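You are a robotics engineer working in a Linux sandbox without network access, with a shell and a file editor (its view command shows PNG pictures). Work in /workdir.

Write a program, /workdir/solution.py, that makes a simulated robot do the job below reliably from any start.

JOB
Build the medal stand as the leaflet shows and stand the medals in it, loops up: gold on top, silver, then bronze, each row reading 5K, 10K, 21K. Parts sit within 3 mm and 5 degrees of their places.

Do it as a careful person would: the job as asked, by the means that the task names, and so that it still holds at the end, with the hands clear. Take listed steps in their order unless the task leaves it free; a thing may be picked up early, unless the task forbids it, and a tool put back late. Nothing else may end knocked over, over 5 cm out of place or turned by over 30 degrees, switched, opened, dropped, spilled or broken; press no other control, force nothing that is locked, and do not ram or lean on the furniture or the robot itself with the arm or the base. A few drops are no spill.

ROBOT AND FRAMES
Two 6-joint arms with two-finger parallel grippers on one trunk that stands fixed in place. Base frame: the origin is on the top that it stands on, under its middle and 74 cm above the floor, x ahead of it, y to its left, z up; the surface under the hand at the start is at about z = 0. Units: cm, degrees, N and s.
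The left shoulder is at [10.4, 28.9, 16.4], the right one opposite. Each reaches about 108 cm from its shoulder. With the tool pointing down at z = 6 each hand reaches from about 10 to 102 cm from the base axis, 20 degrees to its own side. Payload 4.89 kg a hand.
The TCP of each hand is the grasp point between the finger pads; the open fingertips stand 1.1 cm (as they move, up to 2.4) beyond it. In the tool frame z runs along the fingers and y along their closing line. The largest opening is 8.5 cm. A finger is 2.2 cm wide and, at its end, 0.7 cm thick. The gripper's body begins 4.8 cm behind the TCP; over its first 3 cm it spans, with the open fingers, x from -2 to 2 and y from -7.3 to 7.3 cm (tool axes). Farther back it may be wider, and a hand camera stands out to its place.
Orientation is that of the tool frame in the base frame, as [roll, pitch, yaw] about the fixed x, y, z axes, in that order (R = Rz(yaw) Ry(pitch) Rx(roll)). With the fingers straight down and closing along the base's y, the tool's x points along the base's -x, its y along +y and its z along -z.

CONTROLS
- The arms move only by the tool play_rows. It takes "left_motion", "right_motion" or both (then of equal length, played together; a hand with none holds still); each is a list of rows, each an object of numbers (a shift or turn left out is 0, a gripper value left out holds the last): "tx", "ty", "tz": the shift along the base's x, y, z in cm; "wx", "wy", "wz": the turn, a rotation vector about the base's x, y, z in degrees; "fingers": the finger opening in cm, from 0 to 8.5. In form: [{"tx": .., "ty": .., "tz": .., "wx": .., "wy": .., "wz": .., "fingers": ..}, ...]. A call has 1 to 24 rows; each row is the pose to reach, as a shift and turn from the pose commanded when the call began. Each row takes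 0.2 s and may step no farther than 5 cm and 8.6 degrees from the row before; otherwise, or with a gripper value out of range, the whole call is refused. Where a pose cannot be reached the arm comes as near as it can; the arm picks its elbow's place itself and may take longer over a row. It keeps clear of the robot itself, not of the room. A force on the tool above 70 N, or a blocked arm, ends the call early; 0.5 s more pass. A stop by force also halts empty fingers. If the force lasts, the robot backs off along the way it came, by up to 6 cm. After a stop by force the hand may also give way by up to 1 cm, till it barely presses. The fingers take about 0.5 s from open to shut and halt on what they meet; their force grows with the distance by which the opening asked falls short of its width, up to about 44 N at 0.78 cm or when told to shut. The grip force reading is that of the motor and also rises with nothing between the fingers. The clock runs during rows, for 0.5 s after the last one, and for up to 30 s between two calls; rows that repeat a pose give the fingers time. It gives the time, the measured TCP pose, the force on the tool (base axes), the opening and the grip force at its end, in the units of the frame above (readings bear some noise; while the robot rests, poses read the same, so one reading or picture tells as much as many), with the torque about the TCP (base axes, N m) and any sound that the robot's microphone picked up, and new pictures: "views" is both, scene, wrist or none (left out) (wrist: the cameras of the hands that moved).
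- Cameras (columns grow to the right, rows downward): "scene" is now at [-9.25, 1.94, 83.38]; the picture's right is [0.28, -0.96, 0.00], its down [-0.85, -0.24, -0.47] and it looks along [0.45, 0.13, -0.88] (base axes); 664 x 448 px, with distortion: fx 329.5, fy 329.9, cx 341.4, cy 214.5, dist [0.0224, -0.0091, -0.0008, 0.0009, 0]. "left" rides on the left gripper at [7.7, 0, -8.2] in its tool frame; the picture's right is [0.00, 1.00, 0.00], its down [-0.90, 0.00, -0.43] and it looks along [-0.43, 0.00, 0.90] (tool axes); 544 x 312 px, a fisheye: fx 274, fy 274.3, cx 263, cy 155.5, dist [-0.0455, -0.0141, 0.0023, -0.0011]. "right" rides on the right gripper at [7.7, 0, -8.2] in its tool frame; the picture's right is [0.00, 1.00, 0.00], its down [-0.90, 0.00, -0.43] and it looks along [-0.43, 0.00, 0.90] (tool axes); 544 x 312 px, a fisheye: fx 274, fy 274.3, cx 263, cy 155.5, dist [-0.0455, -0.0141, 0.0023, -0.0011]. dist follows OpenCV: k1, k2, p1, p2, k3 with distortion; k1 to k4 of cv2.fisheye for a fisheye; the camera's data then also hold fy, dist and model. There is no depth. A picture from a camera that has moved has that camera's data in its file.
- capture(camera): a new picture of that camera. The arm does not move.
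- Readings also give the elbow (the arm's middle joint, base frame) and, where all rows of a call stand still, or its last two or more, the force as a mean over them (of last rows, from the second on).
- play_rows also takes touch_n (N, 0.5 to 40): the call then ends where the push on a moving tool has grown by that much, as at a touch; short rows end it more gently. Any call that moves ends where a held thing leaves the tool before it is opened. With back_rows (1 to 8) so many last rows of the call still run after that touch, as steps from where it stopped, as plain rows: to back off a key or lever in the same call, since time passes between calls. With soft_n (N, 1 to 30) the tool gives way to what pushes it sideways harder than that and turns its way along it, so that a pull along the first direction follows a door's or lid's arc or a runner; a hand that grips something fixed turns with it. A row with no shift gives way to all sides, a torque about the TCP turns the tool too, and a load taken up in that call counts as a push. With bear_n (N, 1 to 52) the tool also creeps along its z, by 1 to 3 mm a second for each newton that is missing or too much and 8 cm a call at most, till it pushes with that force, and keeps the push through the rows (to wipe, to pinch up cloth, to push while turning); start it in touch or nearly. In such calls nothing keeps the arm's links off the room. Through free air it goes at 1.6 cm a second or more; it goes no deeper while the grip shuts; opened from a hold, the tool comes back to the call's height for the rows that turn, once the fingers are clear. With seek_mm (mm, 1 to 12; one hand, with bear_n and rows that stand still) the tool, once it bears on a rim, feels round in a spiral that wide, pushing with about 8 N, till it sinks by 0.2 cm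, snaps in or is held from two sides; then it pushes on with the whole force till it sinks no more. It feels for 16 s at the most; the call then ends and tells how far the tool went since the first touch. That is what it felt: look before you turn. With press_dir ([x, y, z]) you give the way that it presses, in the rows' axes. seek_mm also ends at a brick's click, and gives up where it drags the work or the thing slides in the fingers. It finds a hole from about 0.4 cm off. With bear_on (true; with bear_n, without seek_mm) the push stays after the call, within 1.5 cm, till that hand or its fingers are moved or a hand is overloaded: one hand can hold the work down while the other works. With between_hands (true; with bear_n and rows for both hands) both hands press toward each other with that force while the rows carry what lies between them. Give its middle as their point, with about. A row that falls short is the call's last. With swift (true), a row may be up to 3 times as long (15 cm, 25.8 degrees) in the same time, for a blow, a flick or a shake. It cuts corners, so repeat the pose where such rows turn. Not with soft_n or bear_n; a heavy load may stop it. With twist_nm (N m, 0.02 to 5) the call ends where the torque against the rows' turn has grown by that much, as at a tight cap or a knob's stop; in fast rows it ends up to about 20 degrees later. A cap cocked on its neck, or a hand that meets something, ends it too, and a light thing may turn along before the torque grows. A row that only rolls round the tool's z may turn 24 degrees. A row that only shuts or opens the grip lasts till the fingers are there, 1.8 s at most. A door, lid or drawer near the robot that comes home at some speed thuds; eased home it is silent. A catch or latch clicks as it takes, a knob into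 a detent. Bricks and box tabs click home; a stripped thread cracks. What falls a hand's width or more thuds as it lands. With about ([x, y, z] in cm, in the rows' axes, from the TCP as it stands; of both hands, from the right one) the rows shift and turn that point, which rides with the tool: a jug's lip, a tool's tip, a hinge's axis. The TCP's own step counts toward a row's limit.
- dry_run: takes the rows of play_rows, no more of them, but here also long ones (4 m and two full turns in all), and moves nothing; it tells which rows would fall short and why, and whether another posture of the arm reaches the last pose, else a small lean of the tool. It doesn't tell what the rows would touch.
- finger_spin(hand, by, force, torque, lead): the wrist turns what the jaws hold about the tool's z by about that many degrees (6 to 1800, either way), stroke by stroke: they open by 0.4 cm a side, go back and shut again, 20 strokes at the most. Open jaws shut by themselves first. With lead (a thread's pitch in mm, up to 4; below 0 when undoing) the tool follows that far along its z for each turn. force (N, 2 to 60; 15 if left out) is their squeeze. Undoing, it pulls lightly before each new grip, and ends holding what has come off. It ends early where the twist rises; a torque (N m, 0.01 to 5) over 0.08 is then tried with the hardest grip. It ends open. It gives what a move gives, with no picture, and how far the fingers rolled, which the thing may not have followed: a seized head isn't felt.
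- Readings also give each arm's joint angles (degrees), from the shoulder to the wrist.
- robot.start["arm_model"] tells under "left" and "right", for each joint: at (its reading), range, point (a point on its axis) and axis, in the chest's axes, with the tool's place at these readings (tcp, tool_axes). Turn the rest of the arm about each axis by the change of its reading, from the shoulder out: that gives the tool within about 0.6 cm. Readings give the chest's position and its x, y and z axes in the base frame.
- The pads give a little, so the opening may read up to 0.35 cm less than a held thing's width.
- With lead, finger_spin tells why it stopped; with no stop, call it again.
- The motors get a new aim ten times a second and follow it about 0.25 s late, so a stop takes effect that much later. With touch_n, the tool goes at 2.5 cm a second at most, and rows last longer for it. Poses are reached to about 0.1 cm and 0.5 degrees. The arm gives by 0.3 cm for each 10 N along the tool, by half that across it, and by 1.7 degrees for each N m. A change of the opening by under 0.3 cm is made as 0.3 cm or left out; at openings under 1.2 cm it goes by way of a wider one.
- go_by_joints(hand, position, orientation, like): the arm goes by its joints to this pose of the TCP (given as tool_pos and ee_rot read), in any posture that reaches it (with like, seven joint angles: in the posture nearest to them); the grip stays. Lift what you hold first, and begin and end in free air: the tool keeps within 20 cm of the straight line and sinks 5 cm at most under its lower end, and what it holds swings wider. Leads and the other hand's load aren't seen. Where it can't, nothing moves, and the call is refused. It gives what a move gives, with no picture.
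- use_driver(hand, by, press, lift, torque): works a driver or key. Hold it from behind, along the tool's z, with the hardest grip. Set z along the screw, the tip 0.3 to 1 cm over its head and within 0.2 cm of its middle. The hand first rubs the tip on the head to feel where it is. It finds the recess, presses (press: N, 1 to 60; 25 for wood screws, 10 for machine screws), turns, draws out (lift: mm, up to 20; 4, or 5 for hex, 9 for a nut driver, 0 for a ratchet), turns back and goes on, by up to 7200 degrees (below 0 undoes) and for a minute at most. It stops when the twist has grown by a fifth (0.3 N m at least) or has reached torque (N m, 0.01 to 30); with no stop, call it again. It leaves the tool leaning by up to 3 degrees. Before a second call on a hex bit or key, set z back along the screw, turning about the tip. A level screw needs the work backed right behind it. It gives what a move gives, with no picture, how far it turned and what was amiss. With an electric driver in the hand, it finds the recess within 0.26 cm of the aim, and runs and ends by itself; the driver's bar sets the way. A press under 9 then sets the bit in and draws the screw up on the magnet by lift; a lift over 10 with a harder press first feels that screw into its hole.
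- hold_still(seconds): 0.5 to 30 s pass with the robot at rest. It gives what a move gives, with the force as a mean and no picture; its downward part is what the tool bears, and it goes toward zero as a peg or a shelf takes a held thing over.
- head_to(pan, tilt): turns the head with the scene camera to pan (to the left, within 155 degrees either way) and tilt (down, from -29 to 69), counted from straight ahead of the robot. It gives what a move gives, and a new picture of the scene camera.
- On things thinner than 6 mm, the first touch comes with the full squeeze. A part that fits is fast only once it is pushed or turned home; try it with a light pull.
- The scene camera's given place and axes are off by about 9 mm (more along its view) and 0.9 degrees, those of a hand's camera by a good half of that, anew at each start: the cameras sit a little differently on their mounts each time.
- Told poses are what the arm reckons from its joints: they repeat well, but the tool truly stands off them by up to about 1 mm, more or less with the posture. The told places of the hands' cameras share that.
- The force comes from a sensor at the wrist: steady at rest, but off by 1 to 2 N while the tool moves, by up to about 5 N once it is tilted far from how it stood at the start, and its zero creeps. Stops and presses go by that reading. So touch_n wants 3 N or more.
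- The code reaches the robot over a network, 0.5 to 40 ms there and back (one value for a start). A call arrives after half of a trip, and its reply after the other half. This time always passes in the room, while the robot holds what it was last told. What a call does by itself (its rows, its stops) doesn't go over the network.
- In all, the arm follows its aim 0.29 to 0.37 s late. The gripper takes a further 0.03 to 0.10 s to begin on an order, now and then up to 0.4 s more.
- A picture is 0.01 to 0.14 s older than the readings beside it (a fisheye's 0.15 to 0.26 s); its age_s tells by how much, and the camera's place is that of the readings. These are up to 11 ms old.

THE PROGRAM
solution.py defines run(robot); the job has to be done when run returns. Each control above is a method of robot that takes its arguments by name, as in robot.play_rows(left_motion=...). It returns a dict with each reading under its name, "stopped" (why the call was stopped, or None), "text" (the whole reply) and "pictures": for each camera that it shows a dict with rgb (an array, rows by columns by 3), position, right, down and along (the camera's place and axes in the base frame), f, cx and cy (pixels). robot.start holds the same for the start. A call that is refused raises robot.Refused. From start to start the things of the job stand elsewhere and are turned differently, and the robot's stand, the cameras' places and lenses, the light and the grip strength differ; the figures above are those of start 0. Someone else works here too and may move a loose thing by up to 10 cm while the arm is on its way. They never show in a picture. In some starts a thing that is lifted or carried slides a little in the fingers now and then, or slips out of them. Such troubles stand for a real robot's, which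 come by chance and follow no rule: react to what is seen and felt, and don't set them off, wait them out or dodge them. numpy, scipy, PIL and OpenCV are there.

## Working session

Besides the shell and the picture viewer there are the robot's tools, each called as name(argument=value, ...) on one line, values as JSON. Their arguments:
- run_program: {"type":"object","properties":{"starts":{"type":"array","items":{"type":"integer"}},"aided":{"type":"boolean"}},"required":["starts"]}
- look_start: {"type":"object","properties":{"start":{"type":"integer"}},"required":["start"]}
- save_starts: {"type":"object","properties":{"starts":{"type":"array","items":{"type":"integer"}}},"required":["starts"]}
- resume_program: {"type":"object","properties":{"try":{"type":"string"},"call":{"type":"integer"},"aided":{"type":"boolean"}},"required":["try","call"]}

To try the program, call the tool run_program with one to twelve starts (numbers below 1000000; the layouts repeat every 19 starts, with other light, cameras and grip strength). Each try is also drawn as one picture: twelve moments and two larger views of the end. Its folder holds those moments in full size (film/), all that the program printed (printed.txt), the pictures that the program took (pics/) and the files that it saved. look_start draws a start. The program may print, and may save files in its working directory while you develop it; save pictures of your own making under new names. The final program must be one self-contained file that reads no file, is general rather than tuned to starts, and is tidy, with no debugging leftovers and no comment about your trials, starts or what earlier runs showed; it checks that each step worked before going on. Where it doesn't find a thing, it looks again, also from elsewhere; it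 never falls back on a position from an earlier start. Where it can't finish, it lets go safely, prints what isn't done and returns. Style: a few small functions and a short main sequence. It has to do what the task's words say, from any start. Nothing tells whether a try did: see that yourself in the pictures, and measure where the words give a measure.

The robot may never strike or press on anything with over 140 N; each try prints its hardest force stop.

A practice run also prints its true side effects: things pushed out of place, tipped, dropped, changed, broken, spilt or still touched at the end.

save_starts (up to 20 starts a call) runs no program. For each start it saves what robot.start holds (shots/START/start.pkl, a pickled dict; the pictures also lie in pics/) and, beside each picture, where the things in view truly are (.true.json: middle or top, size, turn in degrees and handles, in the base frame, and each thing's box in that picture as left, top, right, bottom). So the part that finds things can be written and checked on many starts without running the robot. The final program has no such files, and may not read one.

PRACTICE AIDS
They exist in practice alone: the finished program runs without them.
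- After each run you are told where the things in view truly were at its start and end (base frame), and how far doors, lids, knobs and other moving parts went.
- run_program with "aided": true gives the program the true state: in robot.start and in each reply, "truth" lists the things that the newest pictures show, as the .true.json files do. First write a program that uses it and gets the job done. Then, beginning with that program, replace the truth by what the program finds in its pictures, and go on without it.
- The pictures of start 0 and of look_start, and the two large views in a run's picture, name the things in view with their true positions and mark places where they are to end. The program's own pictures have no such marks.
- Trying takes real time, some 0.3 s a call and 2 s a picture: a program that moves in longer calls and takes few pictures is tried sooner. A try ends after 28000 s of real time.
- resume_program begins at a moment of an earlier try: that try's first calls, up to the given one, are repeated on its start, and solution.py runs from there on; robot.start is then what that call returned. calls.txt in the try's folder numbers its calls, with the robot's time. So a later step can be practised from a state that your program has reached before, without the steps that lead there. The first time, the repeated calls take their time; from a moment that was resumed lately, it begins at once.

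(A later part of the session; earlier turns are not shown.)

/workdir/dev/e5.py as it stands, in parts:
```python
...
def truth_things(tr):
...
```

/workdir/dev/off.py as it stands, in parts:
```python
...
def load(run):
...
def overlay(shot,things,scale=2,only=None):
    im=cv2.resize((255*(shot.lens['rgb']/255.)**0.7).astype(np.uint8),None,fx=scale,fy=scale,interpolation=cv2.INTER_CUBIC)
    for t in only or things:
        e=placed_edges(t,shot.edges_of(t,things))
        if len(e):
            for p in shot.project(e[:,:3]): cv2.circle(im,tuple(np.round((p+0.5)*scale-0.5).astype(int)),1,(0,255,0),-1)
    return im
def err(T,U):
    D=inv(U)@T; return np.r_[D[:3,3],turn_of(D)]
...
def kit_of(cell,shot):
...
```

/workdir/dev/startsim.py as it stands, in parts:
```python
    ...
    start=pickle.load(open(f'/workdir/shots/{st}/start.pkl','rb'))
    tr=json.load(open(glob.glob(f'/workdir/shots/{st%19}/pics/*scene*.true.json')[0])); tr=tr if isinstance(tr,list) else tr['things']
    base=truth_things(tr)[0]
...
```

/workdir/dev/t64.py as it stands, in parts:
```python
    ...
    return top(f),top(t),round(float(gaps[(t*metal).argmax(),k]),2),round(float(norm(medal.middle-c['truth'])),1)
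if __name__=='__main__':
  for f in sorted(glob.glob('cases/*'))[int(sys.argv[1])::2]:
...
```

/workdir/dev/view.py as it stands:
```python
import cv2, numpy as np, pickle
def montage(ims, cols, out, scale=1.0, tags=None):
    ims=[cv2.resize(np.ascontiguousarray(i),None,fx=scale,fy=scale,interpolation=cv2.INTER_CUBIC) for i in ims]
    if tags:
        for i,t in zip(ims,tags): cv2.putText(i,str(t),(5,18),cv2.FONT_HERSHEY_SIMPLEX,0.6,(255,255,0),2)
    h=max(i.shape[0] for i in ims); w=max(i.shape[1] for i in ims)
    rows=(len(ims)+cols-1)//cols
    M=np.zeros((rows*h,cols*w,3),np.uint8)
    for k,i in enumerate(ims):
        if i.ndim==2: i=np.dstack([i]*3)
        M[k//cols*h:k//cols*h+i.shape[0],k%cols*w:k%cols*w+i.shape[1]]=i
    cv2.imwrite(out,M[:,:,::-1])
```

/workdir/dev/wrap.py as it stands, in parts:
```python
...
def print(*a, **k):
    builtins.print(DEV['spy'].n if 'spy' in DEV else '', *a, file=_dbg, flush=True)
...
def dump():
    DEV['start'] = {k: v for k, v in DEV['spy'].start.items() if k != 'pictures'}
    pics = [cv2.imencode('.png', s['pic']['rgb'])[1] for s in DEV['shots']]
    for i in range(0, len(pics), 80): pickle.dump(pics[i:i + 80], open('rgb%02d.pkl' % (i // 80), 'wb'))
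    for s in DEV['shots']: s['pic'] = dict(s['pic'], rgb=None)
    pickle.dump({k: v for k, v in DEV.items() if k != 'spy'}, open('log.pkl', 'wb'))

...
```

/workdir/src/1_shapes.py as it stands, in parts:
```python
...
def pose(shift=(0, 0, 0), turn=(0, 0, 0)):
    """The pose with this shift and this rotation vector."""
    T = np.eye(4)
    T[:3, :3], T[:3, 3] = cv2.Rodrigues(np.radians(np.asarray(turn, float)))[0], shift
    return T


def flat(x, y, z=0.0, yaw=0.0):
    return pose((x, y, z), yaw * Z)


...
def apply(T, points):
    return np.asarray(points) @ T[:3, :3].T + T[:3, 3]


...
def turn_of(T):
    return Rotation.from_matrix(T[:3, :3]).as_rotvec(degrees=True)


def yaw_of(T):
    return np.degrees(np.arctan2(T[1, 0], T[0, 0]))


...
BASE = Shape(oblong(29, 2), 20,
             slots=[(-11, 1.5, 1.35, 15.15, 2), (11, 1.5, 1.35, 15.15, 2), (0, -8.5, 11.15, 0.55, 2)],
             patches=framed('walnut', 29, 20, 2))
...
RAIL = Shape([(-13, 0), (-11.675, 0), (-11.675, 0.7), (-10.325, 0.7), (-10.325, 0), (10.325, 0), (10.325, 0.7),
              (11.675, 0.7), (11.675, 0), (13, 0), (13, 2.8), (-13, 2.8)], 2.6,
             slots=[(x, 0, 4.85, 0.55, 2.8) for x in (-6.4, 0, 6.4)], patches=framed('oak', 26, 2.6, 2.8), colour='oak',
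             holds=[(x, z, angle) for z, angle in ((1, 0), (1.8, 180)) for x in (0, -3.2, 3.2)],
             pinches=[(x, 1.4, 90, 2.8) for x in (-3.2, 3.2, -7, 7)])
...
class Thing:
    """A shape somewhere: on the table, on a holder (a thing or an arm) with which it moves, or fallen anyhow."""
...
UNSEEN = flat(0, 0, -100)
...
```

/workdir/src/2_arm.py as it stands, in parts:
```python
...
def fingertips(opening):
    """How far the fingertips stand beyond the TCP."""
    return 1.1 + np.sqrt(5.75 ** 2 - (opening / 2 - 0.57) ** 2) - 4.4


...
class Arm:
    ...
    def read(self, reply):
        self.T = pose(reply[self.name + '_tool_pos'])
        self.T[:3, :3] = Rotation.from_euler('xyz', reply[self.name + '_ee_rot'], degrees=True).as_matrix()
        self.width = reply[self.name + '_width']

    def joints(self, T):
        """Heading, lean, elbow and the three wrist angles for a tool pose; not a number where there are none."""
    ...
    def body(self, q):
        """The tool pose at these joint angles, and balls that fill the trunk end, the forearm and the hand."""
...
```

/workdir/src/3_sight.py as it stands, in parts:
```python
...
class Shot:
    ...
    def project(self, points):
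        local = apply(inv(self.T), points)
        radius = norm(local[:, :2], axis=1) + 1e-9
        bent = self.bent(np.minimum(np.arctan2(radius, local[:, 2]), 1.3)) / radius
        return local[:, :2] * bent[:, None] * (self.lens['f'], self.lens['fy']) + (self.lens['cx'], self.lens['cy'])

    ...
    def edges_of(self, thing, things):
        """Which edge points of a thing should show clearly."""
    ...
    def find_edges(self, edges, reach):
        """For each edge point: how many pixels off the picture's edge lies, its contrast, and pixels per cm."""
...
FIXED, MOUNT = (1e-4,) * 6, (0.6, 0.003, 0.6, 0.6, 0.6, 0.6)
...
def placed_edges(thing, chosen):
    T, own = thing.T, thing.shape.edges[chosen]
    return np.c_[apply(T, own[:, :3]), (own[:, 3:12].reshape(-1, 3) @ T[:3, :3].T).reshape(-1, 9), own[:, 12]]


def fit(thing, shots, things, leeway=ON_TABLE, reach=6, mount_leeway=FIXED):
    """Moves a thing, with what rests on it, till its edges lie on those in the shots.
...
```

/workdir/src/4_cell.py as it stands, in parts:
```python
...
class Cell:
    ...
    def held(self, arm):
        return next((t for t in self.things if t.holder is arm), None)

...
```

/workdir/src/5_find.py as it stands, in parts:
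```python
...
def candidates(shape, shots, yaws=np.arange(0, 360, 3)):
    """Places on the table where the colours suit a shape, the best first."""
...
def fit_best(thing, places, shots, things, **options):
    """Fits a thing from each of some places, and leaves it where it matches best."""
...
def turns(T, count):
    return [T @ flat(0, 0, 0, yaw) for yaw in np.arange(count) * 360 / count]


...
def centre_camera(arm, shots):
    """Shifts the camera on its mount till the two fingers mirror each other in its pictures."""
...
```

```bash
cd /workdir && cp old/final_v10.py solution.py; python3 dev/sm.py 028 150 | cut -c1-170 | head -150
```

```text
== 028_start1008 lllrrrrrrrrrrrrrrrllr
205 rail right [ 0. -0. 0.] 2.6 0
220 slid -0.07
224 insert {(0, 0): 0.46, (-0.12, 0.0): 0.52, (0.12, 0.0): -0.02}
233 rail right [ 0. -0. 0.] 2.6 0
235 take 1.68 3.41
243 locate rail 0.96 [ 46. -33.6]
247 rail right [ 0. -0. 0.] 2.6 0
251 look rail 0.2 [-0.07 0.03 -0. ]
259 locate rail 0.94 [ 46. -33.7]
286 rail right [ 0. -0. 0.] 2.6 0
299 locate rail 0.92 [40.9 37.1]
== 028_start1019 llllllllllllllll
188 rail left [-37. 0. 176.] 2.6 0
201 locate rail 0.96 [20.2 57.6]
205 rail left [-19. 0. 179.] 2.6 0
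221 slid 0.01
225 insert {(0, 0): 0.46, (-0.12, 0.0): 0.47, (0.12, 0.0): -0.01}
== 028_start1020 llllllllllllllll
144 rail left [ 0. -0. 0.] 2.6 0
148 look rail 0.0 [ 0.02 -0.2 -0.02]
157 locate rail 0.91 [34.2 67.2]
376 bronze 10K medal left [ 0. -0. 0.] 0.4 0
390 slid 0.5
== 028_start1021 lllllllllllllll
74 side left [ 0. -0. 180.] 1.2 0
89 slid 0.05
93 insert {(0, 0): 0.8, (0.0, -0.12): 1.02, (0.0, 0.12): -0.06}
106 side left [ 0. -0. 0.] 1.2 0
120 slid 0.06
124 insert {(0, 0): 0.86, (0.0, -0.12): 0.94, (0.0, 0.12): -0.0}
158 rail left [ 0. -0. 0.] 2.6 0
171 insert {(0, 0): 0.24}
247 gold 10K medal left [ 0. -0. 0.] 0.4 0
261 slid 0.51
273 gold 21K medal left [ 0. -0. 0.] 0.4 0
287 slid 0.4
299 silver 5K medal left [ 0. -0. 0.] 0.4 0
311 insert {(0, 0): 0.25}
== 028_start1022 lllllrlllllllrl
72 side left [ 0. -0. 0.] 1.2 0
91 check side False 0.62 [-0.11 0.1 0.07] [-0.9 1.9 0.5]
142 rail left [ 0. -0. 0.] 2.6 0
158 slid -0.05
162 insert {(0, 0): 0.45, (-0.12, 0.0): 0.6, (0.12, 0.0): -0.05}
== 028_start1023 
59 base 7 0.7
116 base 7 0.71
175 base 7 0.71
175 Stopped: not all things were found. Not in place: all parts.
== 028_start1024 rrllllrrrrrrrrrlrl
127 title plate left [ 0. -12. 0.] 0.4 0
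141 slid 0.11
157 insert {(0, 0): 1.01, (-0.12, 0.0): 1.4, (0.12, 0.0): 1.39, (0.0, -0.12): 1.39, (0.0, 0.12): 1.38, (-0.12, -0.12): 1.39, (0.12, -0.12): 1.39, (-0.
160 seek [-0.08 -0.18 1.37]
161 MISHAP it slipped out of the fingers
183 wide 5 [(0.34, [42.3, -8.8, 2.0]), (0.67, [41.8, -8.8, 1.6]), (0.11, [22.2, -43.0, -0.1]), (0.67, [41.9, -8.9, 1.6]), (0.68, [41.9, -8.8, 1.6]), (
197 close 4 [0.84 0.82] [42.19 -8.67 3.32] [0.09 0.05 0.99]
202 title plate left [ 0. -0. 0.] 0.4 0
215 slid 0.05
225 insert {(0, 0): 0.56, (-0.12, 0.0): 0.9, (0.12, 0.0): 1.05, (0.0, -0.12): 1.11, (0.0, 0.12): 1.04, (-0.12, -0.12): 0.06}
235 rail left [ 0. -0. 0.] 2.6 0
250 slid -0.11
266 insert {(0, 0): 0.4, (-0.12, 0.0): 0.48, (0.12, 0.0): 0.38, (0.0, -0.12): 0.49, (0.0, 0.12): 0.35, (-0.12, -0.12): 1.13, (0.12, -0.12): 0.45, (-0.
276 rail left [ 0. -0. 0.] 2.6 0
283 locate rail 0.92 [46. 28.2]
291 rail right [ 0. -0. 0.] 2.6 0
309 locate base 0.92 [33.7 -8.8]
348 gold 5K medal right [ 19. -0. 179.] 0.4 0
361 insert {(0, 0): 0.23}
437 silver 10K medal right [ 0. -0. 0.] 0.4 0
451 slid 0.61
455 insert {(0, 0): 1.22, (-0.12, 0.0): -0.01}
487 bronze 5K medal right [ 0. -0. 0.] 0.4 0
494 MISHAP it slipped out of the fingers
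517 wide 5 [(0.0, [37.3, -27.2, 24.9]), (0.0, [38.7, -14.6, 9.7]), (0.0, [33.5, -43.7, 4.2]), (0.8, [38.8, -25.8, 0.3]), (0.8, [38.8, -25.8, 0.3]), (0
535 close 4 [0.86 0.85] [ 41.46 -26.81 0.28] [ 0.01 -1. 0.01]
545 bronze 5K medal left [ -0. 127. -127.] 5.680000000000001 None
549 take -0.34 5.67
555 in hand [0.03 0.01 0.02] [-0.9 0. 3.8] [34. -2. 21.] [ 0. -46. 0.]
577 insert {(0, 0): -0.42}
! 161 stopped in row 6 (left hand): the held thing left the tool; the commanded pose is now the measured one
! 494 heard: thud
! 494 stopped in row 20 (right hand): the held thing left the tool; the commanded pose is now the measured one
== 028_start1025 lllllllllllllllrl
121 title plate left [ 0. -0. 0.] 0.4 0
135 slid 0.02
151 insert {(0, 0): 1.02, (-0.12, 0.0): 1.05, (0.12, 0.0): 1.04, (0.0, -0.12): 0.63, (-0.12, -0.12): 0.98, (0.12, -0.12): 1.01, (0.0, -0.24): 0.81, (-
154 seek [-0.08 -0.07 -0. ]
187 rail left [ 0. -0. 0.] 2.6 0
195 MISHAP it slipped out of the fingers
219 wide 5 [(0.1, [42.7, 36.7, 17.3]), (0.46, [33.9, -2.3, 5.4]), (0.92, [42.0, 39.0, 0.0]), (0.93, [42.0, 39.0, 0.0]), (0.93, [42.0, 39.0, 0.0]), (0.
232 close 4 [0.94 0.94] [42.03 39.03 1.43] [ 0. -0. 1.]
259 rail left [ 0. -0. 0.] 2.6 0
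274 slid 0.36
286 gold 5K medal left [ 0. -0. 0.] 0.4 0
300 slid 0.73
312 gold 10K medal left [ 0. -0. 0.] 0.4 0
317 MISHAP it slipped out of the fingers
347 wide 5 [(0.0, [26.7, -37.2, 4.1]), (0.0, [28.5, -4.6, 15.5]), (0.91, [26.7, -38.8, 0.6]), (0.92, [26.7, -38.8, 0.6]), (0.91, [26.7, -38.8, 0.6]), 
368 close 4 [0.84 0.86] [ 26.82 -38.76 3.3 ] [-0. 0.01 1. ]
459 silver 21K medal left [ 0. -0. 180.] 0.4 0
473 slid 0.58
! 195 heard: thud
! 195 stopped in row 14 (left hand): the held thing left the tool; the commanded pose is now the measured one
== 028_start1026 lllllllllllllll
75 side left [ 0. -0. 180.] 1.2 0
96 check side False 0.75 [-0.16 0.14 0.3 ] [-1.3 0.8 0.2]
== 028_start1027 llllrrrrrrrrrrrrllr
95 rail left [-19. 0. 179.] 2.6 0
107 locate rail 0.92 [29.3 51.2]
== 028_start1028 lllllllllllllll
73 side left [ 0. -0. 0.] 1.2 0
82 MISHAP it slipped out of the fingers
101 wide 5 [(0.27, [28.2, -0.5, 5.7]), (0.81, [28.2, -0.4, 1.0]), (0.38, [30.9, 36.2, 1.3]), (0.84, [28.2, -0.4, 1.0]), (0.83, [28.2, -0.4, 1.0]), (0.
114 close 4 [0.82 0.8 ] [28.17 -0.33 6.07] [ 0. -0. 1.]
164 rail left [ 0. -0. 0.] 2.6 0
179 slid 0.29
191 rail left [ 0. -0. 0.] 2.6 0
204 insert {(0, 0): 0.22}
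297 silver 5K medal left [ 0. -0. 0.] 0.4 0
310 slid 2.03
321 silver 10K medal left [ 0. -0. 0.] 0.4 0
335 slid 0.26
388 bronze 10K medal left [ 0. -0. 0.] 0.4 0
402 slid 0.61
406 insert {(0, 0): 1.32, (-0.12, 0.0): 0.03}
415 bronze 21K medal left [ 0. -0. 0.] 0.4 0
428 slid 0.04
430 insert {(0, 0): 1.02, (-0.12, 0.0): 0.02}
! 82 stopped in row 7 (left hand): the held thing left the tool; the commanded pose is now the measured one
== 028_start1029 lllllllrrrrrrrl
96 side left [ 0. -0. 0.] 1.2 0
107 insert {(0, 0): 0.25}
119 title plate left [ 0. -24. 0.] 0.4 0
133 slid 0.5
141 insert {(0, 0): 0.99, (-0.12, 0.0): 1.0, (0.12, 0.0): 1.0, (0.0, -0.12): 0.01}
221 gold 5K medal left [-19. 0. 179.] 0.4 0
235 slid 1.94
274 gold 21K medal right [ 0. -0. 0.] 0.4 0
289 slid 0.39
422 bronze 21K medal left [ 0. -0. 0.] 0.4 0
442 check bronze 5K medal False 0.79 [-0.08 -0. -0.01] [ 0. 8.9 -0. ]
```

```bash
cd /workdir && cat runs/028_start1023/dbg.txt; grep -h "^[0-9]* base" runs/028*/dbg.txt | awk '{printf "%s ", $4}'; echo; grep -h "bronze 5K" runs/028_start1029/dbg.txt; cat > dev/t66.py <<'E'
exec(open('/workdir/dev/off.py').read())
L,cell,shots=load('/workdir/runs/028_start1023')
S=[s for s in shots if s.arm.name=='left'][:7]; arm=S[0].arm
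base=Thing('base',BASE,UNSEEN); cell.things=[base]
place=next(candidates(BASE,S[:4])); centre_camera(arm,S); print(place[:2,3],yaw_of(place),arm.mount[:3,3])
for T in turns(place,2):
    m0=arm.mount; base.place=T
    print(fit(base,S,cell.things,reach=20,mount_leeway=MOUNT),base.T[:3,3],yaw_of(base.T),arm.mount[:3,3],turn_of(arm.mount)); arm.mount=m0
print(fit_best(base,turns(place,2),S,cell.things,reach=20,mount_leeway=MOUNT))
ims=[overlay(s,cell.things,1) for s in S[1:]]
cv2.imwrite('/workdir/pics/m.png',np.vstack([np.hstack(ims[i:i+2]) for i in (0,2,4)])[...,::-1])
E
OMP_NUM_THREADS=1 python3 dev/t66.py
```

```text
30 base 7 0.99
59 base 7 0.7
88 base 7 0.99
116 base 7 0.71
146 base 7 0.96
175 base 7 0.71
175 Stopped: not all things were found. Not in place: all parts.
0.96 0.96 0.97 0.97 0.97 0.96 0.99 0.97 0.97 0.98 0.99 0.7 0.99 0.71 0.96 0.71 0.97 0.97 0.98 0.99 0.99 0.98 0.98 0.97 0.96 0.98 0.96 0.96 
372 bronze 5K medal right [ 0. -0.  0.] 0.4 0
390   check bronze 5K medal True 0.7 [ 0.   -0.    0.05] [0.  0.4 0. ]
442   check bronze 5K medal False 0.79 [-0.08 -0.   -0.01] [ 0.   8.9 -0. ]
446   check bronze 5K medal True 0.7 [-0.03 -0.    0.08] [ 0.  -1.3  0. ]
[34.  -1.8] 171.0 [0.  0.1 0. ]
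0.697560975609756 [33.874 -1.335  0.018] 170.56244534551547 [ 0.22   0.096 -0.188] [-0.31  -0.604  0.598]
0.5065856129685917 [33.874 -1.313  0.012] -9.496879364801725 [ 0.226  0.098 -0.183] [-0.257 -0.609  0.651]
0.697560975609756
```

View /workdir/pics/m.png

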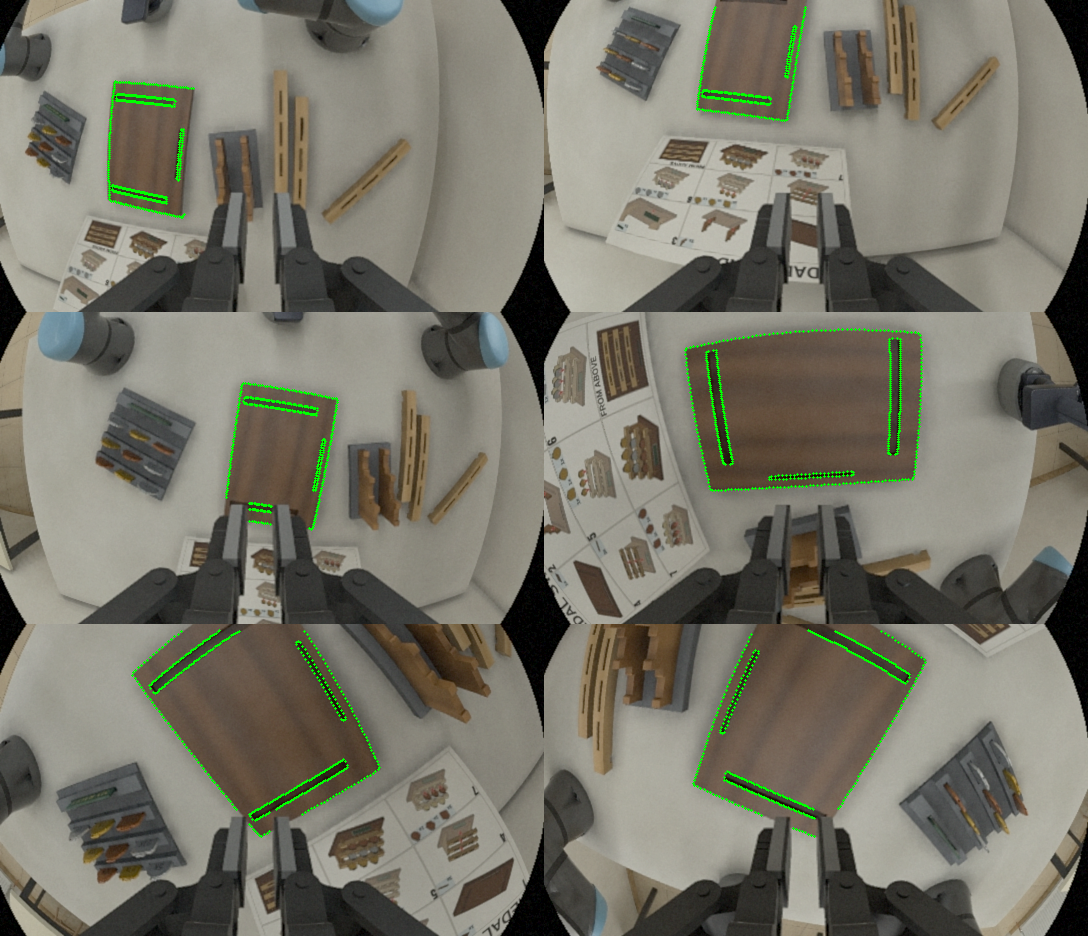

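```bash
cd /workdir && cat > dev/t66.py <<'E'
exec(open('/workdir/dev/off.py').read())
L,cell,shots=load('/workdir/runs/028_start1023')
for name in ('right','left'):
  for k in (0,7):
    S=[s for s in shots if s.arm.name==name][k:k+7]; arm=S[0].arm; arm.mount=np.eye(4)
    base=Thing('base',BASE,UNSEEN); cell.things=[base]
    place=next(candidates(BASE,S[:4])); centre_camera(arm,S)
    print(name,{k:v for k,v in S[0].lens.items() if k in('f','fy','cx','cy','dist','age_s')})
    for lee in (MOUNT,MOUNT,(0.6,)*6,(0.6,)*6):
        if lee is MOUNT and base.place is UNSEEN: base.place=place
        print(round(fit(base,S,cell.things,reach=20,mount_leeway=lee),2),base.T[:3,3],round(yaw_of(base.T),2),arm.mount[:3,3],turn_of(arm.mount))
    P=base.place
    if k==0:
      for s in S:
        base.place=P; m=fit(base,[s],cell.things); print('   ',round(m,2),err(base.place,P),s.on_tool[:3,3],turn_of(s.on_tool))
E
OMP_NUM_THREADS=1 python3 dev/t66.py
```

```text
right {'f': 274.0, 'cx': 263.0, 'cy': 155.5, 'fy': 274.3, 'dist': array([-0.045, -0.014,  0.002, -0.001]), 'age_s': 0.229}
0.99 [34.151 -1.304  0.007] 171.0 [ 0.505 -0.059 -1.081] [ 0.031  0.159 -0.587]
0.99 [34.15  -1.304  0.018] 171.0 [ 0.503 -0.059 -1.093] [ 0.031  0.164 -0.588]
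0.99 [34.151 -1.307  0.027] 171.0 [ 0.506 -0.039 -1.107] [ 0.06   0.164 -0.585]
0.99 [34.152 -1.307  0.036] 171.01 [ 0.504 -0.039 -1.116] [ 0.059  0.167 -0.586]
    0.48 [ 0.011  1.079  0.01  -0.025  0.003  0.005] [ 7.597  0.041 -8.069] [-20.017 -19.953  88.338]
    0.98 [0.003 0.007 0.003 0.006 0.004 0.018] [ 7.615  0.012 -8.125] [-20.026 -19.964  88.289]
    0.99 [-0.026  0.023 -0.003  0.001  0.002  0.017] [ 7.574 -0.007 -8.096] [-20.021 -20.004  88.263]
    0.99 [ 0.007  0.068 -0.012 -0.007 -0.007 -0.024] [ 7.6    0.045 -8.101] [-19.966 -19.925  88.326]
    0.98 [ 0.006 -0.007 -0.017 -0.008  0.019 -0.019] [ 7.625  0.035 -8.083] [-19.996 -20.053  88.255]
    0.97 [ 0.02  -0.016  0.006 -0.004 -0.008 -0.039] [ 7.588  0.042 -8.133] [-20.022 -19.942  88.359]
    0.97 [-0.01  -0.    -0.01   0.005  0.002  0.039] [ 7.566  0.049 -8.104] [-20.045 -19.946  88.279]
right {'f': 274.0, 'cx': 263.0, 'cy': 155.5, 'fy': 274.3, 'dist': array([-0.045, -0.014,  0.002, -0.001]), 'age_s': 0.241}
0.99 [34.143 -1.312 -0.002] 171.04 [ 0.496 -0.058 -1.076] [ 0.026  0.136 -0.642]
0.99 [34.141 -1.312 -0.   ] 171.04 [ 0.497 -0.057 -1.078] [ 0.029  0.136 -0.642]
0.99 [34.145 -1.324  0.001] 171.06 [ 0.511  0.019 -1.095] [ 0.138  0.121 -0.627]
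0.99 [34.144 -1.324  0.002] 171.06 [ 0.51   0.018 -1.096] [ 0.137  0.123 -0.628]
left {'f': 274.0, 'cx': 263.0, 'cy': 155.5, 'fy': 274.3, 'dist': array([-0.045, -0.014,  0.002, -0.001]), 'age_s': 0.24}
0.7 [33.874 -1.335  0.018] 170.56 [ 0.22   0.096 -0.188] [-0.31  -0.604  0.598]
0.7 [33.875 -1.334  0.035] 170.56 [ 0.219  0.093 -0.207] [-0.319 -0.601  0.597]
0.94 [33.884 -1.304  0.042] 170.66 [ 0.279 -0.257 -0.215] [-0.905 -0.718  0.353]
0.94 [33.889 -1.305  0.049] 170.65 [ 0.282 -0.261 -0.221] [-0.91  -0.725  0.352]
    0.98 [-0.058  0.122 -0.024 -0.034  0.003 -0.245] [ 7.623  0.037 -8.022] [-20.02  -20.002  88.294]
    0.98 [ 0.052  0.233 -0.032 -0.023 -0.01  -0.096] [ 7.617  0.072 -8.041] [-19.994 -19.985  88.331]
    0.97 [ 0.01  -0.057  0.008  0.001  0.004  0.003] [ 7.62   0.041 -8.034] [-20.035 -19.953  88.287]
    0.95 [-0.024 -0.041  0.012 -0.004  0.002  0.063] [ 7.617  0.021 -8.041] [-19.979 -19.926  88.274]
    0.91 [ 0.006 -0.021 -0.005 -0.008 -0.052  0.025] [ 7.586  0.045 -8.044] [-20.075 -19.941  88.271]
    0.86 [-0.004  0.03  -0.02  -0.02   0.007  0.063] [ 7.631  0.034 -8.02 ] [-20.043 -19.968  88.321]
    0.98 [-0.031 -0.009  0.008  0.041  0.011  0.002] [ 7.62   0.057 -8.05 ] [-19.925 -19.993  88.337]
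left {'f': 274.0, 'cx': 263.0, 'cy': 155.5, 'fy': 274.3, 'dist': array([-0.045, -0.014,  0.002, -0.001]), 'age_s': 0.242}
0.68 [33.878 -1.327  0.015] 170.48 [ 0.247  0.097 -0.169] [-0.276 -0.679  0.639]
0.68 [33.877 -1.326  0.03 ] 170.48 [ 0.248  0.094 -0.183] [-0.283 -0.68   0.642]
0.91 [33.89  -1.31   0.033] 170.67 [ 0.292 -0.246 -0.199] [-0.889 -0.763  0.335]
0.91 [33.893 -1.311  0.037] 170.67 [ 0.295 -0.248 -0.201] [-0.893 -0.769  0.332]
```

```bash
cd /workdir && cat > dev/t67.py <<'E'
exec(open('/workdir/dev/off.py').read())
from scipy.optimize import least_squares
import json
def obs(base,S):
    out=[]
    for s in S:
        e=placed_edges(base,s.edges_of(base,[base]))
        if not len(e): out.append(None); continue
        off,con,slope=s.find_edges(e,3); p=s.project(e[:,:3]); al=s.project(e[:,:3]+0.01*e[:,3:6])-p; al/=norm(al,axis=1,keepdims=True); ac=al[:,::-1]*(1,-1)
        k=con>0.1; out.append((apply(inv(base.T),e[k,:3]),(p+off[:,None]*ac)[k],ac[k]))
    return out
def solve(base,S,pri,label):
    arm=S[0].arm; O=obs(base,S); P,M=base.place,arm.mount; lens=[dict(s.lens) for s in S]; tools=[s.tool for s in S]; Q=[arm.joints(T) for T in tools]
    def res(x):
        arm.mount=pose(x[6:9],x[9:12])@M; T=P@pose(x[:3],x[3:6]); r=[]
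        for s,o,l,t,q in zip(S,O,lens,tools,Q):
            if o is None: continue
            s.lens=dict(l,f=l['f']*(1+x[12]/100),fy=l['fy']*(1+x[12]/100+x[13]/100),cx=l['cx']+x[14],cy=l['cy']+x[15],dist=l['dist']+(x[16]/100,0,0,0))
            s.tool=arm.body(q+x[17:23])[0]@inv(arm.body(q)[0])@t
            r.append(((s.project(apply(T,o[0]))-o[1])*o[2]).sum(1))
        return np.r_[np.concatenate(r),x/pri*0.5]
    R=least_squares(res,np.zeros(23),loss='soft_l1',f_scale=0.5); r=res(R.x); T=P@pose(R.x[:3],R.x[3:6])
    print(f'  {label:8s} med {np.median(abs(r)):.3f}',T[:2,3].round(2),round(yaw_of(T),2),arm.mount[:3,3].round(2),turn_of(arm.mount).round(2),R.x[12:][pri[12:]>1e-3].round(2))
    arm.mount=M
    for s,l,t in zip(S,lens,tools): s.lens,s.tool=l,t
if __name__=='__main__':
 for run in sys.argv[1:]:
  L,cell,shots=load(glob.glob(f'/workdir/runs/{run}')[0])
  for name in ('right','left'):
    S=[s for s in shots if s.arm.name==name][:21 if '1023' in run else 7]; arm=S[0].arm; arm.mount=np.eye(4)
    base=Thing('base',BASE,UNSEEN); cell.things=[base]
    place=next(candidates(BASE,S[:4])); centre_camera(arm,S); y=arm.mount[1,3]
    print(run,name,round(y,2),round(fit_best(base,turns(place,2),S,cell.things,reach=20,mount_leeway=MOUNT),2))
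    e=1e-4; M=arm.mount; fit(base,S,cell.things,reach=5,mount_leeway=(0.6,)*6)
    for label,pri in dict(free=[1]*6+[e]*11,lens=[1]*6+[1,.3,3,3,1]+[e]*6,joints=[1]*6+[e]*5+[e,.3,.3,.3,.3,e]).items(): solve(base,S,np.r_[3,3,0.01,0.01,0.01,8,pri],label)
E
OMP_NUM_THREADS=1 python3 dev/t67.py 028_start1023 028_start1024 028_start1025
```

```text
028_start1023 right -0.06 0.98
  free     med 0.222 [34.15 -1.31] 171.03 [ 0.51 -0.04 -1.12] [ 0.06  0.14 -0.62] []
  lens     med 0.214 [34.15 -1.31] 171.05 [ 0.52 -0.04 -1.19] [-0.22  0.04 -0.74] [ 0.12 -0.05  1.01  0.45  0.19]
  joints   med 0.216 [34.13 -1.28] 171.1 [ 0.52 -0.03 -1.07] [ 0.08  0.12 -0.69] [-0.11  0.06  0.09  0.04]
028_start1023 left 0.1 0.66
  free     med 0.313 [33.91 -1.32] 170.68 [ 0.22 -0.26 -0.51] [-0.9  -0.59  0.32] []
  lens     med 0.278 [33.91 -1.33] 170.83 [ 0.21 -0.22 -0.6 ] [-0.32 -1.35  0.32] [ 0.76 -0.1  -1.79  3.53 -0.52]
  joints   med 0.234 [34.27 -1.23] 171.21 [ 0.18  0.08 -0.25] [-0.21 -0.48 -0.1 ] [ 0.09 -0.1   0.15  0.35]
028_start1024 right -0.32 0.97
  free     med 0.250 [33.79 -8.79] 91.33 [-0.02 -0.26  0.51] [ 0.02  0.17 -0.03] []
  lens     med 0.210 [33.79 -8.79] 91.32 [-0.05 -0.27  0.4 ] [-0.11 -0.09 -0.05] [ 0.22 -0.35  0.34  1.27  0.21]
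  joints   med 0.227 [33.91 -8.77] 91.27 [ 0.06 -0.34  0.67] [-0.15  0.01  0.01] [-0.12 -0.1   0.19 -0.05]
028_start1024 left -0.14 0.97
  free     med 0.245 [33.87 -8.82] 91.39 [-0.1  -0.06  0.09] [ 0.14 -0.74 -0.22] []
  lens     med 0.233 [33.87 -8.81] 91.34 [-0.06 -0.02  0.15] [-0.34 -0.49 -0.34] [ 0.05 -0.23  2.05 -1.3  -0.1 ]
  joints   med 0.236 [33.88 -8.82] 91.4 [-0.09 -0.07  0.08] [ 0.13 -0.77 -0.24] [ 0.11 -0.13 -0.07  0.01]
028_start1025 right -0.22 0.98
  free     med 0.189 [34.77 -2.67] 100.34 [ 0.31 -0.24  0.01] [-0.04  0.02 -0.01] []
  lens     med 0.177 [34.77 -2.67] 100.4 [ 0.35 -0.22 -0.01] [-0.28  0.22 -0.15] [ 0.13 -0.19  0.98 -0.93  0.2 ]
  joints   med 0.178 [34.8  -2.61] 100.4 [ 0.32 -0.24  0.05] [-0.05  0.01 -0.07] [-0.08  0.03  0.12  0.04]
028_start1025 left -0.02 0.99
  free     med 0.207 [34.75 -2.67] 100.22 [-0.24 -0.04 -0.42] [-0.43 -0.26 -0.18] []
  lens     med 0.207 [34.75 -2.67] 100.19 [-0.24 -0.06 -0.37] [-0.42 -0.12 -0.14] [-0.02 -0.12 -0.23 -0.64 -0.1 ]
  joints   med 0.209 [34.82 -2.75] 100.2 [-0.27 -0.04 -0.49] [-0.43 -0.18 -0.17] [ 0.27 -0.22 -0.1  -0.02]
```

```bash
cd /workdir && cat > dev/t68.py <<'E'
exec(open('/workdir/dev/off.py').read())
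def inhand(run):
  L,cell,shots=load(run); out={}
  for s in shots:
    if s.log['by']!='put': continue
    for a in cell.arms: a.T,a.width=s.log['arms'][a.name]
    kit=kit_of(cell,s); s.arm.mount=s.log['mount'].copy(); part=cell.held(s.arm)
    if part is None or part.shape not in (RAIL,): continue
    P=part.place; m=fit(part,[s],cell.things,(0.05,0.2,0.5,0.1,2,3),8)
    D=part.place@inv(P); out.setdefault(s.arm.name,[]).append((m,D[1,3],turn_of(D)[2],s.arm.mount))
  return out
if __name__=='__main__':
 for run in sorted(glob.glob('/workdir/runs/028_*')):
  for k,v in inhand(run).items(): print(run[-4:],k,' '.join('%.2f:y%.2f,r%.2f'%x[:3] for x in v),turn_of(v[0][3]).round(2))
E
OMP_NUM_THREADS=1 python3 dev/t68.py
```

```text
1008 right 0.52:y0.03,r-0.07 0.53:y-0.00,r0.52 0.55:y0.01,r-0.20 [ 0.23 -0.13  0.27]
1019 left 0.48:y0.01,r-0.06 0.52:y0.02,r-0.07 0.52:y0.02,r0.02 [-0.04 -0.13 -0.18]
1020 left 0.49:y0.06,r-0.64 0.51:y0.08,r-0.73 0.56:y0.00,r-0.00 [-0.19 -0.2   0.24]
1021 left 0.53:y0.01,r0.15 0.49:y0.02,r-0.10 0.55:y-0.04,r0.12 [ 0.13  0.06 -0.19]
1022 left 0.52:y-0.03,r0.72 0.54:y-0.01,r0.28 [-0.37 -0.05  0.34]
1022 right 0.53:y-0.04,r0.30 [-0.18 -0.62  0.08]
1024 left 0.50:y-0.01,r-0.08 [ 0.02 -0.75 -0.23]
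1024 right 0.62:y0.02,r-0.27 0.58:y-0.01,r-0.15 0.53:y-0.01,r-0.34 [-0.08  0.2  -0.04]
1025 left 0.48:y-0.01,r0.03 0.49:y-0.04,r-0.09 0.25:y0.08,r-0.39 [-0.41 -0.24 -0.19]
1026 left 0.54:y0.05,r-0.61 0.65:y0.04,r-0.17 0.59:y0.02,r-0.08 [-0.42 -0.09 -0.01]
1027 right 0.65:y-0.01,r-0.22 0.65:y-0.01,r-0.17 0.65:y-0.02,r-0.08 [ 0.29 -0.26  0.11]
1028 left 0.49:y0.01,r0.04 0.49:y0.01,r-0.11 0.44:y-0.05,r0.24 [ 0.02 -0.2  -0.03]
1029 left 0.62:y0.02,r-0.09 0.58:y0.02,r0.17 0.56:y0.00,r0.39 [-0.59  0.06  0.19]
```

```bash
cd /workdir && cat > dev/t69.py <<'E'
exec(open('/workdir/dev/t68.py').read().split("if __name__")[0])
from scipy.optimize import minimize
def square(arm,shots,x=1.3):
    w=shots[0].width; M=arm.mount
    half=np.array([(x,y,fingertips(w)-b) for y in np.arange(0.2,7,0.07) for b in np.arange(-0.3,7,0.1)])
    s=shots[0]; ok=np.ones(len(half),bool)
    for m in (1,-1):
        p=s.project(apply(s.tool,half*(1,m,1))); ok&=(p[:,1]<300)
    half=half[ok]
    img=np.median([np.log(s.image.sum(2)+30) for s in shots],0)
    def cost(v):
        arm.mount=flat(0,v[0],0,v[1])@M
        a,b=(map_coordinates(img,s.project(apply(s.tool,half*(1,m,1))).T[::-1],order=1) for m in (1,-1))
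        return np.abs(a-b).mean()
    R=minimize(cost,[0,0],method='Nelder-Mead',options=dict(initial_simplex=[[0,0],[0.1,0],[0,1]],xatol=0.005,fatol=1e-5))
    arm.mount=M; return R.x
if __name__=='__main__':
 for run in sorted(glob.glob('/workdir/runs/028_*')):
  L,cell,shots=load(run); H=inhand(run)
  for name in ('right','left'):
    A=[s for s in shots if s.arm.name==name]; S=A[:7]; arm=S[0].arm; arm.mount=np.eye(4); arm.width=S[0].width
    base=Thing('base',BASE,UNSEEN); cell.things=[base]
    place=next(candidates(BASE,S[:4])); centre_camera(arm,S)
    m=fit_best(base,turns(place,2),S,cell.things,reach=20,mount_leeway=MOUNT)
    B=[s for s in A[7:] if abs(s.width-S[0].width)<0.1]; C=[s for s in A[7:] if abs(s.width-1.6)<0.1 and s.log['by']=='is_there']
    print(run[-4:],name[0],round(m,2),'rz %.2f'%turn_of(arm.mount)[2],*[square(arm,s).round(2) for s in (S,S[:4],B[:9],C) if len(s)>3],'rail',*['%.2f'%h[2] for h in H.get(name,[])],flush=True)
E
OMP_NUM_THREADS=1 python3 dev/t69.py
```

```text
1008 r 0.96 rz 0.27 [-0.01  0.05] [-0.01 -0.05] [-0.01  0.01] [ 0.01 -0.03] rail -0.07 0.52 -0.20
1008 l 0.96 rz 0.16 [ 0.01 -0.13] [ 0.01 -0.12] [-0.   -0.35] rail
1019 r 0.97 rz -0.49 [-0.02 -0.06] [-0.02 -0.11] rail
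1019 l 0.97 rz -0.18 [-0.    0.17] [-0.    0.05] [ 0.   -0.04] [0.  0.1] rail -0.06 -0.07 0.02
1020 r 0.97 rz 0.46 [-0.01 -0.2 ] [-0.01 -0.2 ] rail
1020 l 0.96 rz 0.24 [ 0.01 -0.09] [ 0.  -0.2] [ 0.01 -0.16] [-0.04 -0.44] rail -0.64 -0.73 -0.00
1021 r 0.99 rz 0.19 [ 0.07 -0.07] [0.07 0.01] rail
1021 l 0.97 rz -0.19 [ 0.01 -0.04] [ 0.01 -0.11] [-0.01 -0.25] [-0.   -0.17] rail 0.15 -0.10 0.12
1022 r 0.97 rz 0.08 [-0.04  0.01] [-0.04 -0.01] rail 0.30
1022 l 0.98 rz 0.34 [-0.03 -0.01] [-0.03 -0.01] [-0.05 -0.23] [-0.   -0.27] rail 0.72 0.28
1023 r 0.99 rz -0.59 [-0.01 -0.08] [-0.01 -0.08] [0.02 0.11] rail
1023 l 0.7 rz 0.60 [ 0.01 -0.83] [ 0.01 -0.78] [ 0.01 -0.91] rail
1024 r 0.97 rz -0.04 [0.01 0.24] [0.01 0.18] [-0.02  0.24] [0.04 0.5 ] rail -0.27 -0.15 -0.34
1024 l 0.97 rz -0.23 [0.01 0.04] [0.01 0.05] [-0.    0.14] rail -0.08
1025 r 0.98 rz -0.01 [ 0.01 -0.04] [0.01 0.03] [-0.04  0.26] rail
1025 l 0.99 rz -0.19 [0.02 0.16] [0.03 0.11] [0.02 0.13] [ 0.05 -0.38] rail 0.03 -0.09 -0.39
1026 r 0.99 rz -0.11 [-0.01 -0.15] [-0.   -0.26] rail
1026 l 0.98 rz -0.01 [ 0.   -0.12] [ 0.01 -0.18] [ 0.03 -0.17] [0.02 0.12] rail -0.61 -0.17 -0.08
1027 r 0.98 rz 0.11 [0.07 0.29] [0.07 0.27] [0.05 0.38] [0.04 0.46] rail -0.22 -0.17 -0.08
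1027 l 0.97 rz 0.69 [0.   0.11] [0.   0.15] [-0.03 -0.18] rail
1028 r 0.96 rz -0.51 [ 0.   -0.21] [ 0.   -0.23] rail
1028 l 0.98 rz -0.03 [-0.04  0.02] [-0.04  0.07] [ 0.03 -0.23] [-0.01 -0.23] rail 0.04 -0.11 0.24
1029 r 0.96 rz -0.12 [-0.09 -0.25] [-0.09 -0.24] [-0.12 -0.83] [-0.07 -0.05] rail
1029 l 0.96 rz 0.19 [-0.1  -0.49] [-0.1  -0.42] [-0.11 -0.72] rail -0.09 0.17 0.39
```

```bash
cd /workdir && cat > dev/t70.py <<'E'
exec(open('/workdir/dev/off.py').read())
ims=[]
for run in ('1029','1027','1023','1021'):
  L,cell,shots=load('/workdir/runs/028_start'+run)
  for name in ('right','left'):
    S=[s for s in shots if s.arm.name==name][:7]
    ims.append((255*(np.median([s.image for s in S],0)/255)**0.7).astype(np.uint8)[170:])
cv2.imwrite('/workdir/pics/m.png',np.vstack([np.hstack(ims[i:i+2]) for i in (0,2,4,6)])[...,::-1])
E
OMP_NUM_THREADS=1 python3 dev/t70.py
```

```text
(no output)
```

View /workdir/pics/m.png

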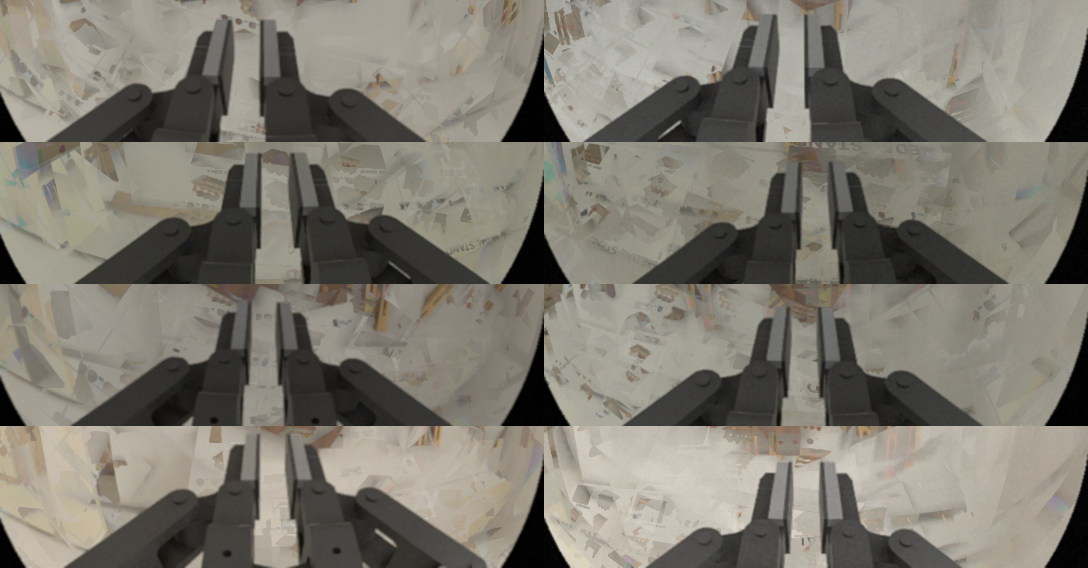

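```bash
cd /workdir && cat > dev/t69.py <<'E'
exec(open('/workdir/dev/t68.py').read().split("if __name")[0])
from scipy.optimize import minimize
def square(arm,shots,x=1.3,both=True):
    w=shots[0].width; M=arm.mount
    half=np.array([(x,y,fingertips(w)-b) for y in np.arange(w/2+0.3,7,0.07) for b in np.arange(-0.3,7,0.1)])
    s=shots[0]; ok=np.ones(len(half),bool)
    for m in (1,-1):
        p=s.project(apply(s.tool,half*(1,m,1))); ok&=(p[:,1]<305)
    half=half[ok]
    img=np.median([np.log(s.image.sum(2)+30) for s in shots],0)
    v=map_coordinates(img,s.project(apply(s.tool,half)).T[::-1],order=1); lo,hi=np.percentile(v,[15,70])
    img=np.clip((img-lo)/(hi-lo),0.3,0.7)
    def cost(v):
        arm.mount=flat(0,v[0]*both,0,v[1])@M
        a,b=(map_coordinates(img,s.project(apply(s.tool,half*(1,m,1))).T[::-1],order=1) for m in (1,-1))
        return ((a-b)**2).mean()
    R=minimize(cost,[0,0],method='Nelder-Mead',options=dict(initial_simplex=[[0,0],[0.1,0],[0,1]],xatol=0.005,fatol=1e-7))
    arm.mount=M; return R.x
if __name__=='__main__':
 for run in sorted(glob.glob('/workdir/runs/028_*')):
  L,cell,shots=load(run); H=inhand(run)
  for name in ('right','left'):
    A=[s for s in shots if s.arm.name==name]; S=A[:7]; arm=S[0].arm; arm.mount=np.eye(4); arm.width=S[0].width
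    base=Thing('base',BASE,UNSEEN); cell.things=[base]
    place=next(candidates(BASE,S[:4])); centre_camera(arm,S)
    m=fit_best(base,turns(place,2),S,cell.things,reach=20,mount_leeway=MOUNT)
    B=[s for s in A[7:] if abs(s.width-S[0].width)<0.1]; C=[s for s in A[7:] if abs(s.width-1.6)<0.1 and s.log['by']=='is_there']
    print(run[-4:],name[0],round(m,2),'rz %.2f'%turn_of(arm.mount)[2],*[square(arm,s).round(2) for s in (S,B[:9],C) if len(s)>3],'rail y',*['%.2f'%h[1] for h in H.get(name,[])],flush=True)
E
OMP_NUM_THREADS=1 python3 dev/t69.py
```

```text
1008 r 0.96 rz 0.27 [-0.01  0.06] [0.   0.67] [0.12 1.63] rail y 0.03 -0.00 0.01
1008 l 0.96 rz 0.16 [ 0.01 -0.09] [-0.01 -0.51] rail y
1019 r 0.97 rz -0.49 [-0.02 -0.23] rail y
1019 l 0.97 rz -0.18 [-0.   0.1] [-0.01 -0.26] [0.01 0.08] rail y 0.01 0.02 0.02
1020 r 0.97 rz 0.46 [-0.01 -0.17] rail y
1020 l 0.96 rz 0.24 [ 0.01 -0.1 ] [ 0.01 -0.15] [-0.01 -0.06] rail y 0.06 0.08 0.00
1021 r 0.99 rz 0.19 [ 0.06 -0.15] rail y
1021 l 0.97 rz -0.19 [0.01 0.2 ] [-0.   -0.08] [-0.01 -0.36] rail y 0.01 0.02 -0.04
1022 r 0.97 rz 0.08 [-0.04  0.04] rail y -0.04
1022 l 0.98 rz 0.34 [-0.03  0.03] [-0.05 -0.26] [-0.01 -0.23] rail y -0.03 -0.01
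1023 r 0.99 rz -0.59 [-0.01 -0.07] [0.02 0.1 ] rail y
1023 l 0.7 rz 0.60 [ 0.01 -0.77] [ 0.01 -0.9 ] rail y
1024 r 0.97 rz -0.04 [ 0.01 -0.14] [-0.01  0.31] [0.44 7.19] rail y 0.02 -0.01 -0.01
1024 l 0.97 rz -0.23 [ 0.01 -0.07] [-0.01  0.06] rail y -0.01
1025 r 0.98 rz -0.01 [ 0.   -0.01] [-0.31  7.64] rail y
1025 l 0.99 rz -0.19 [0.02 0.06] [0.01 0.13] [  0.75 -13.09] rail y -0.01 -0.04 0.08
1026 r 0.99 rz -0.11 [-0.  -0.1] rail y
1026 l 0.98 rz -0.01 [ 0.   -0.07] [ 0.05 -0.01] [0.02 0.09] rail y 0.05 0.04 0.02
1027 r 0.98 rz 0.11 [0.08 0.37] [0.06 0.53] [0.06 0.65] rail y -0.01 -0.01 -0.02
1027 l 0.97 rz 0.69 [-0.    0.04] [-0.03 -0.1 ] rail y
1028 r 0.96 rz -0.51 [-0.    0.18] rail y
1028 l 0.98 rz -0.03 [-0.04  0.  ] [ 0.03 -0.18] [-0.02 -0.28] rail y 0.01 0.01 -0.05
1029 r 0.96 rz -0.12 [-0.09 -0.18] [-0.11 -0.6 ] [-0.06  0.16] rail y
1029 l 0.96 rz 0.19 [-0.08 -0.13] [-0.12 -0.81] rail y 0.02 0.02 0.00
```

```bash
cd /workdir && cat > dev/t71.py <<'E'
exec(open('/workdir/dev/t69.py').read().split("\nif __name")[0])
exec(open('/workdir/dev/t67.py').read().split("\nif __name")[0].split('\n',1)[1].replace("    print(f'  {label","    out=(np.median(abs(r)),turn_of(arm.mount)[2],R.x[12:][pri[12:]>1e-3],T)\n    if 0: print(f'  {label")+"\n    return out")
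rows=[]
for run in sorted(glob.glob('/workdir/runs/028_*')+glob.glob('/workdir/runs/021_*'))[int(sys.argv[1])::2]:
  L,cell,shots=load(run); st=int(run.split('start')[1])
  tr=json.load(open(glob.glob(f'/workdir/shots/{st%19}/pics/*scene*.true.json')[0])); tr=tr if isinstance(tr,list) else tr['things']; TB=truth_things(tr)[0].T
  for name in ('right','left'):
    A=[s for s in shots if s.arm.name==name]; S=A[:7]; arm=S[0].arm; arm.mount=np.eye(4); arm.width=S[0].width
    base=Thing('base',BASE,UNSEEN); cell.things=[base]
    place=next(candidates(BASE,S[:4])); centre_camera(arm,S)
    m=fit_best(base,turns(place,2),S,cell.things,reach=20,mount_leeway=MOUNT); rz=turn_of(arm.mount)[2]; e=1e-4
    R=[solve(base,S,np.r_[3,3,0.04,0.08,0.08,8,MOUNT,pri],'') for pri in ([e]*11,[e]*8+[.2,.2,e],[e]*6+[.1]*4+[e],[.3,.2,1,1,.3]+[e]+[.1]*4+[e])]
    rows.append((st,name,rz+square(arm,S)[1],[(r[0],r[1],r[2],err(r[3],TB)) for r in R]))
pickle.dump(rows,open(f'/tmp/cal{sys.argv[1]}.pkl','wb'))
E
(OMP_NUM_THREADS=1 python3 dev/t71.py 0 & OMP_NUM_THREADS=1 python3 dev/t71.py 1; wait); cat > /tmp/a.py <<'E'
import pickle,numpy as np
np.set_printoptions(precision=2,suppress=True,linewidth=170)
R=pickle.load(open('/tmp/cal0.pkl','rb'))+pickle.load(open('/tmp/cal1.pkl','rb'))
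for k,l in enumerate(('now','wrist','joints','all')):
    d=np.array([r[3][k][1]-r[2] for r in R]); E=np.array([r[3][k][3] for r in R])
    print(l,len(R),'med %.3f'%np.mean([r[3][k][0] for r in R]),'rz-sym mean %.2f sd %.2f max %.2f'%(d.mean(),d.std(),abs(d).max()),'sd par',np.array([r[3][k][2] for r in R]).std(0),'err',np.sqrt((E**2).mean(0))[[0,1,5]],abs(E).max(0)[[0,1,5]])
E
python3 /tmp/a.py
```

```text
now 38 med 0.234 rz-sym mean 0.04 sd 0.20 max 0.71 sd par [] err [0.08 0.06 0.34] [0.29 0.14 0.61]
wrist 38 med 0.226 rz-sym mean 0.00 sd 0.20 max 0.72 sd par [0.05 0.1 ] err [0.08 0.07 0.32] [0.22 0.18 0.61]
joints 38 med 0.222 rz-sym mean 0.00 sd 0.18 max 0.66 sd par [0.16 0.12 0.12 0.09] err [0.08 0.07 0.33] [0.22 0.15 0.6 ]
all 38 med 0.219 rz-sym mean 0.00 sd 0.19 max 0.71 sd par [0.18 0.06 0.57 0.83 0.18 0.14 0.11 0.11 0.1 ] err [0.08 0.08 0.33] [0.25 0.18 0.65]
```

```bash
cd /workdir && cat >> /tmp/a.py <<'E'
for r in R:
    v=np.array([x[1] for x in r[3]])
    if np.ptp(np.r_[v,r[2]])>0.33: print(r[0],r[1],'sym %.2f'%r[2],v,np.array([x[0] for x in r[3]]),r[3][1][2])
E
python3 /tmp/a.py | tail -n +5
```

```text
6 left sym 0.79 [0.08 0.07 0.13 0.08] [0.26 0.26 0.25 0.26] [0.01 0.01]
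9 left sym 0.03 [0.21 0.48 0.4  0.41] [0.26 0.27 0.27 0.27] [-0.03 -0.18]
1019 right sym -0.73 [-0.5  -0.42 -0.42 -0.39] [0.2  0.19 0.19 0.19] [ 0.11 -0.08]
1023 left sym -0.17 [ 0.39 -0.16 -0.15 -0.11] [0.31 0.24 0.23 0.23] [0.13 0.4 ]
1027 right sym 0.48 [0.13 0.23 0.29 0.4 ] [0.23 0.22 0.21 0.21] [ 0.01 -0.07]
8 right sym -0.55 [-0.2  -0.4  -0.42 -0.46] [0.22 0.21 0.21 0.22] [0.01 0.14]
```

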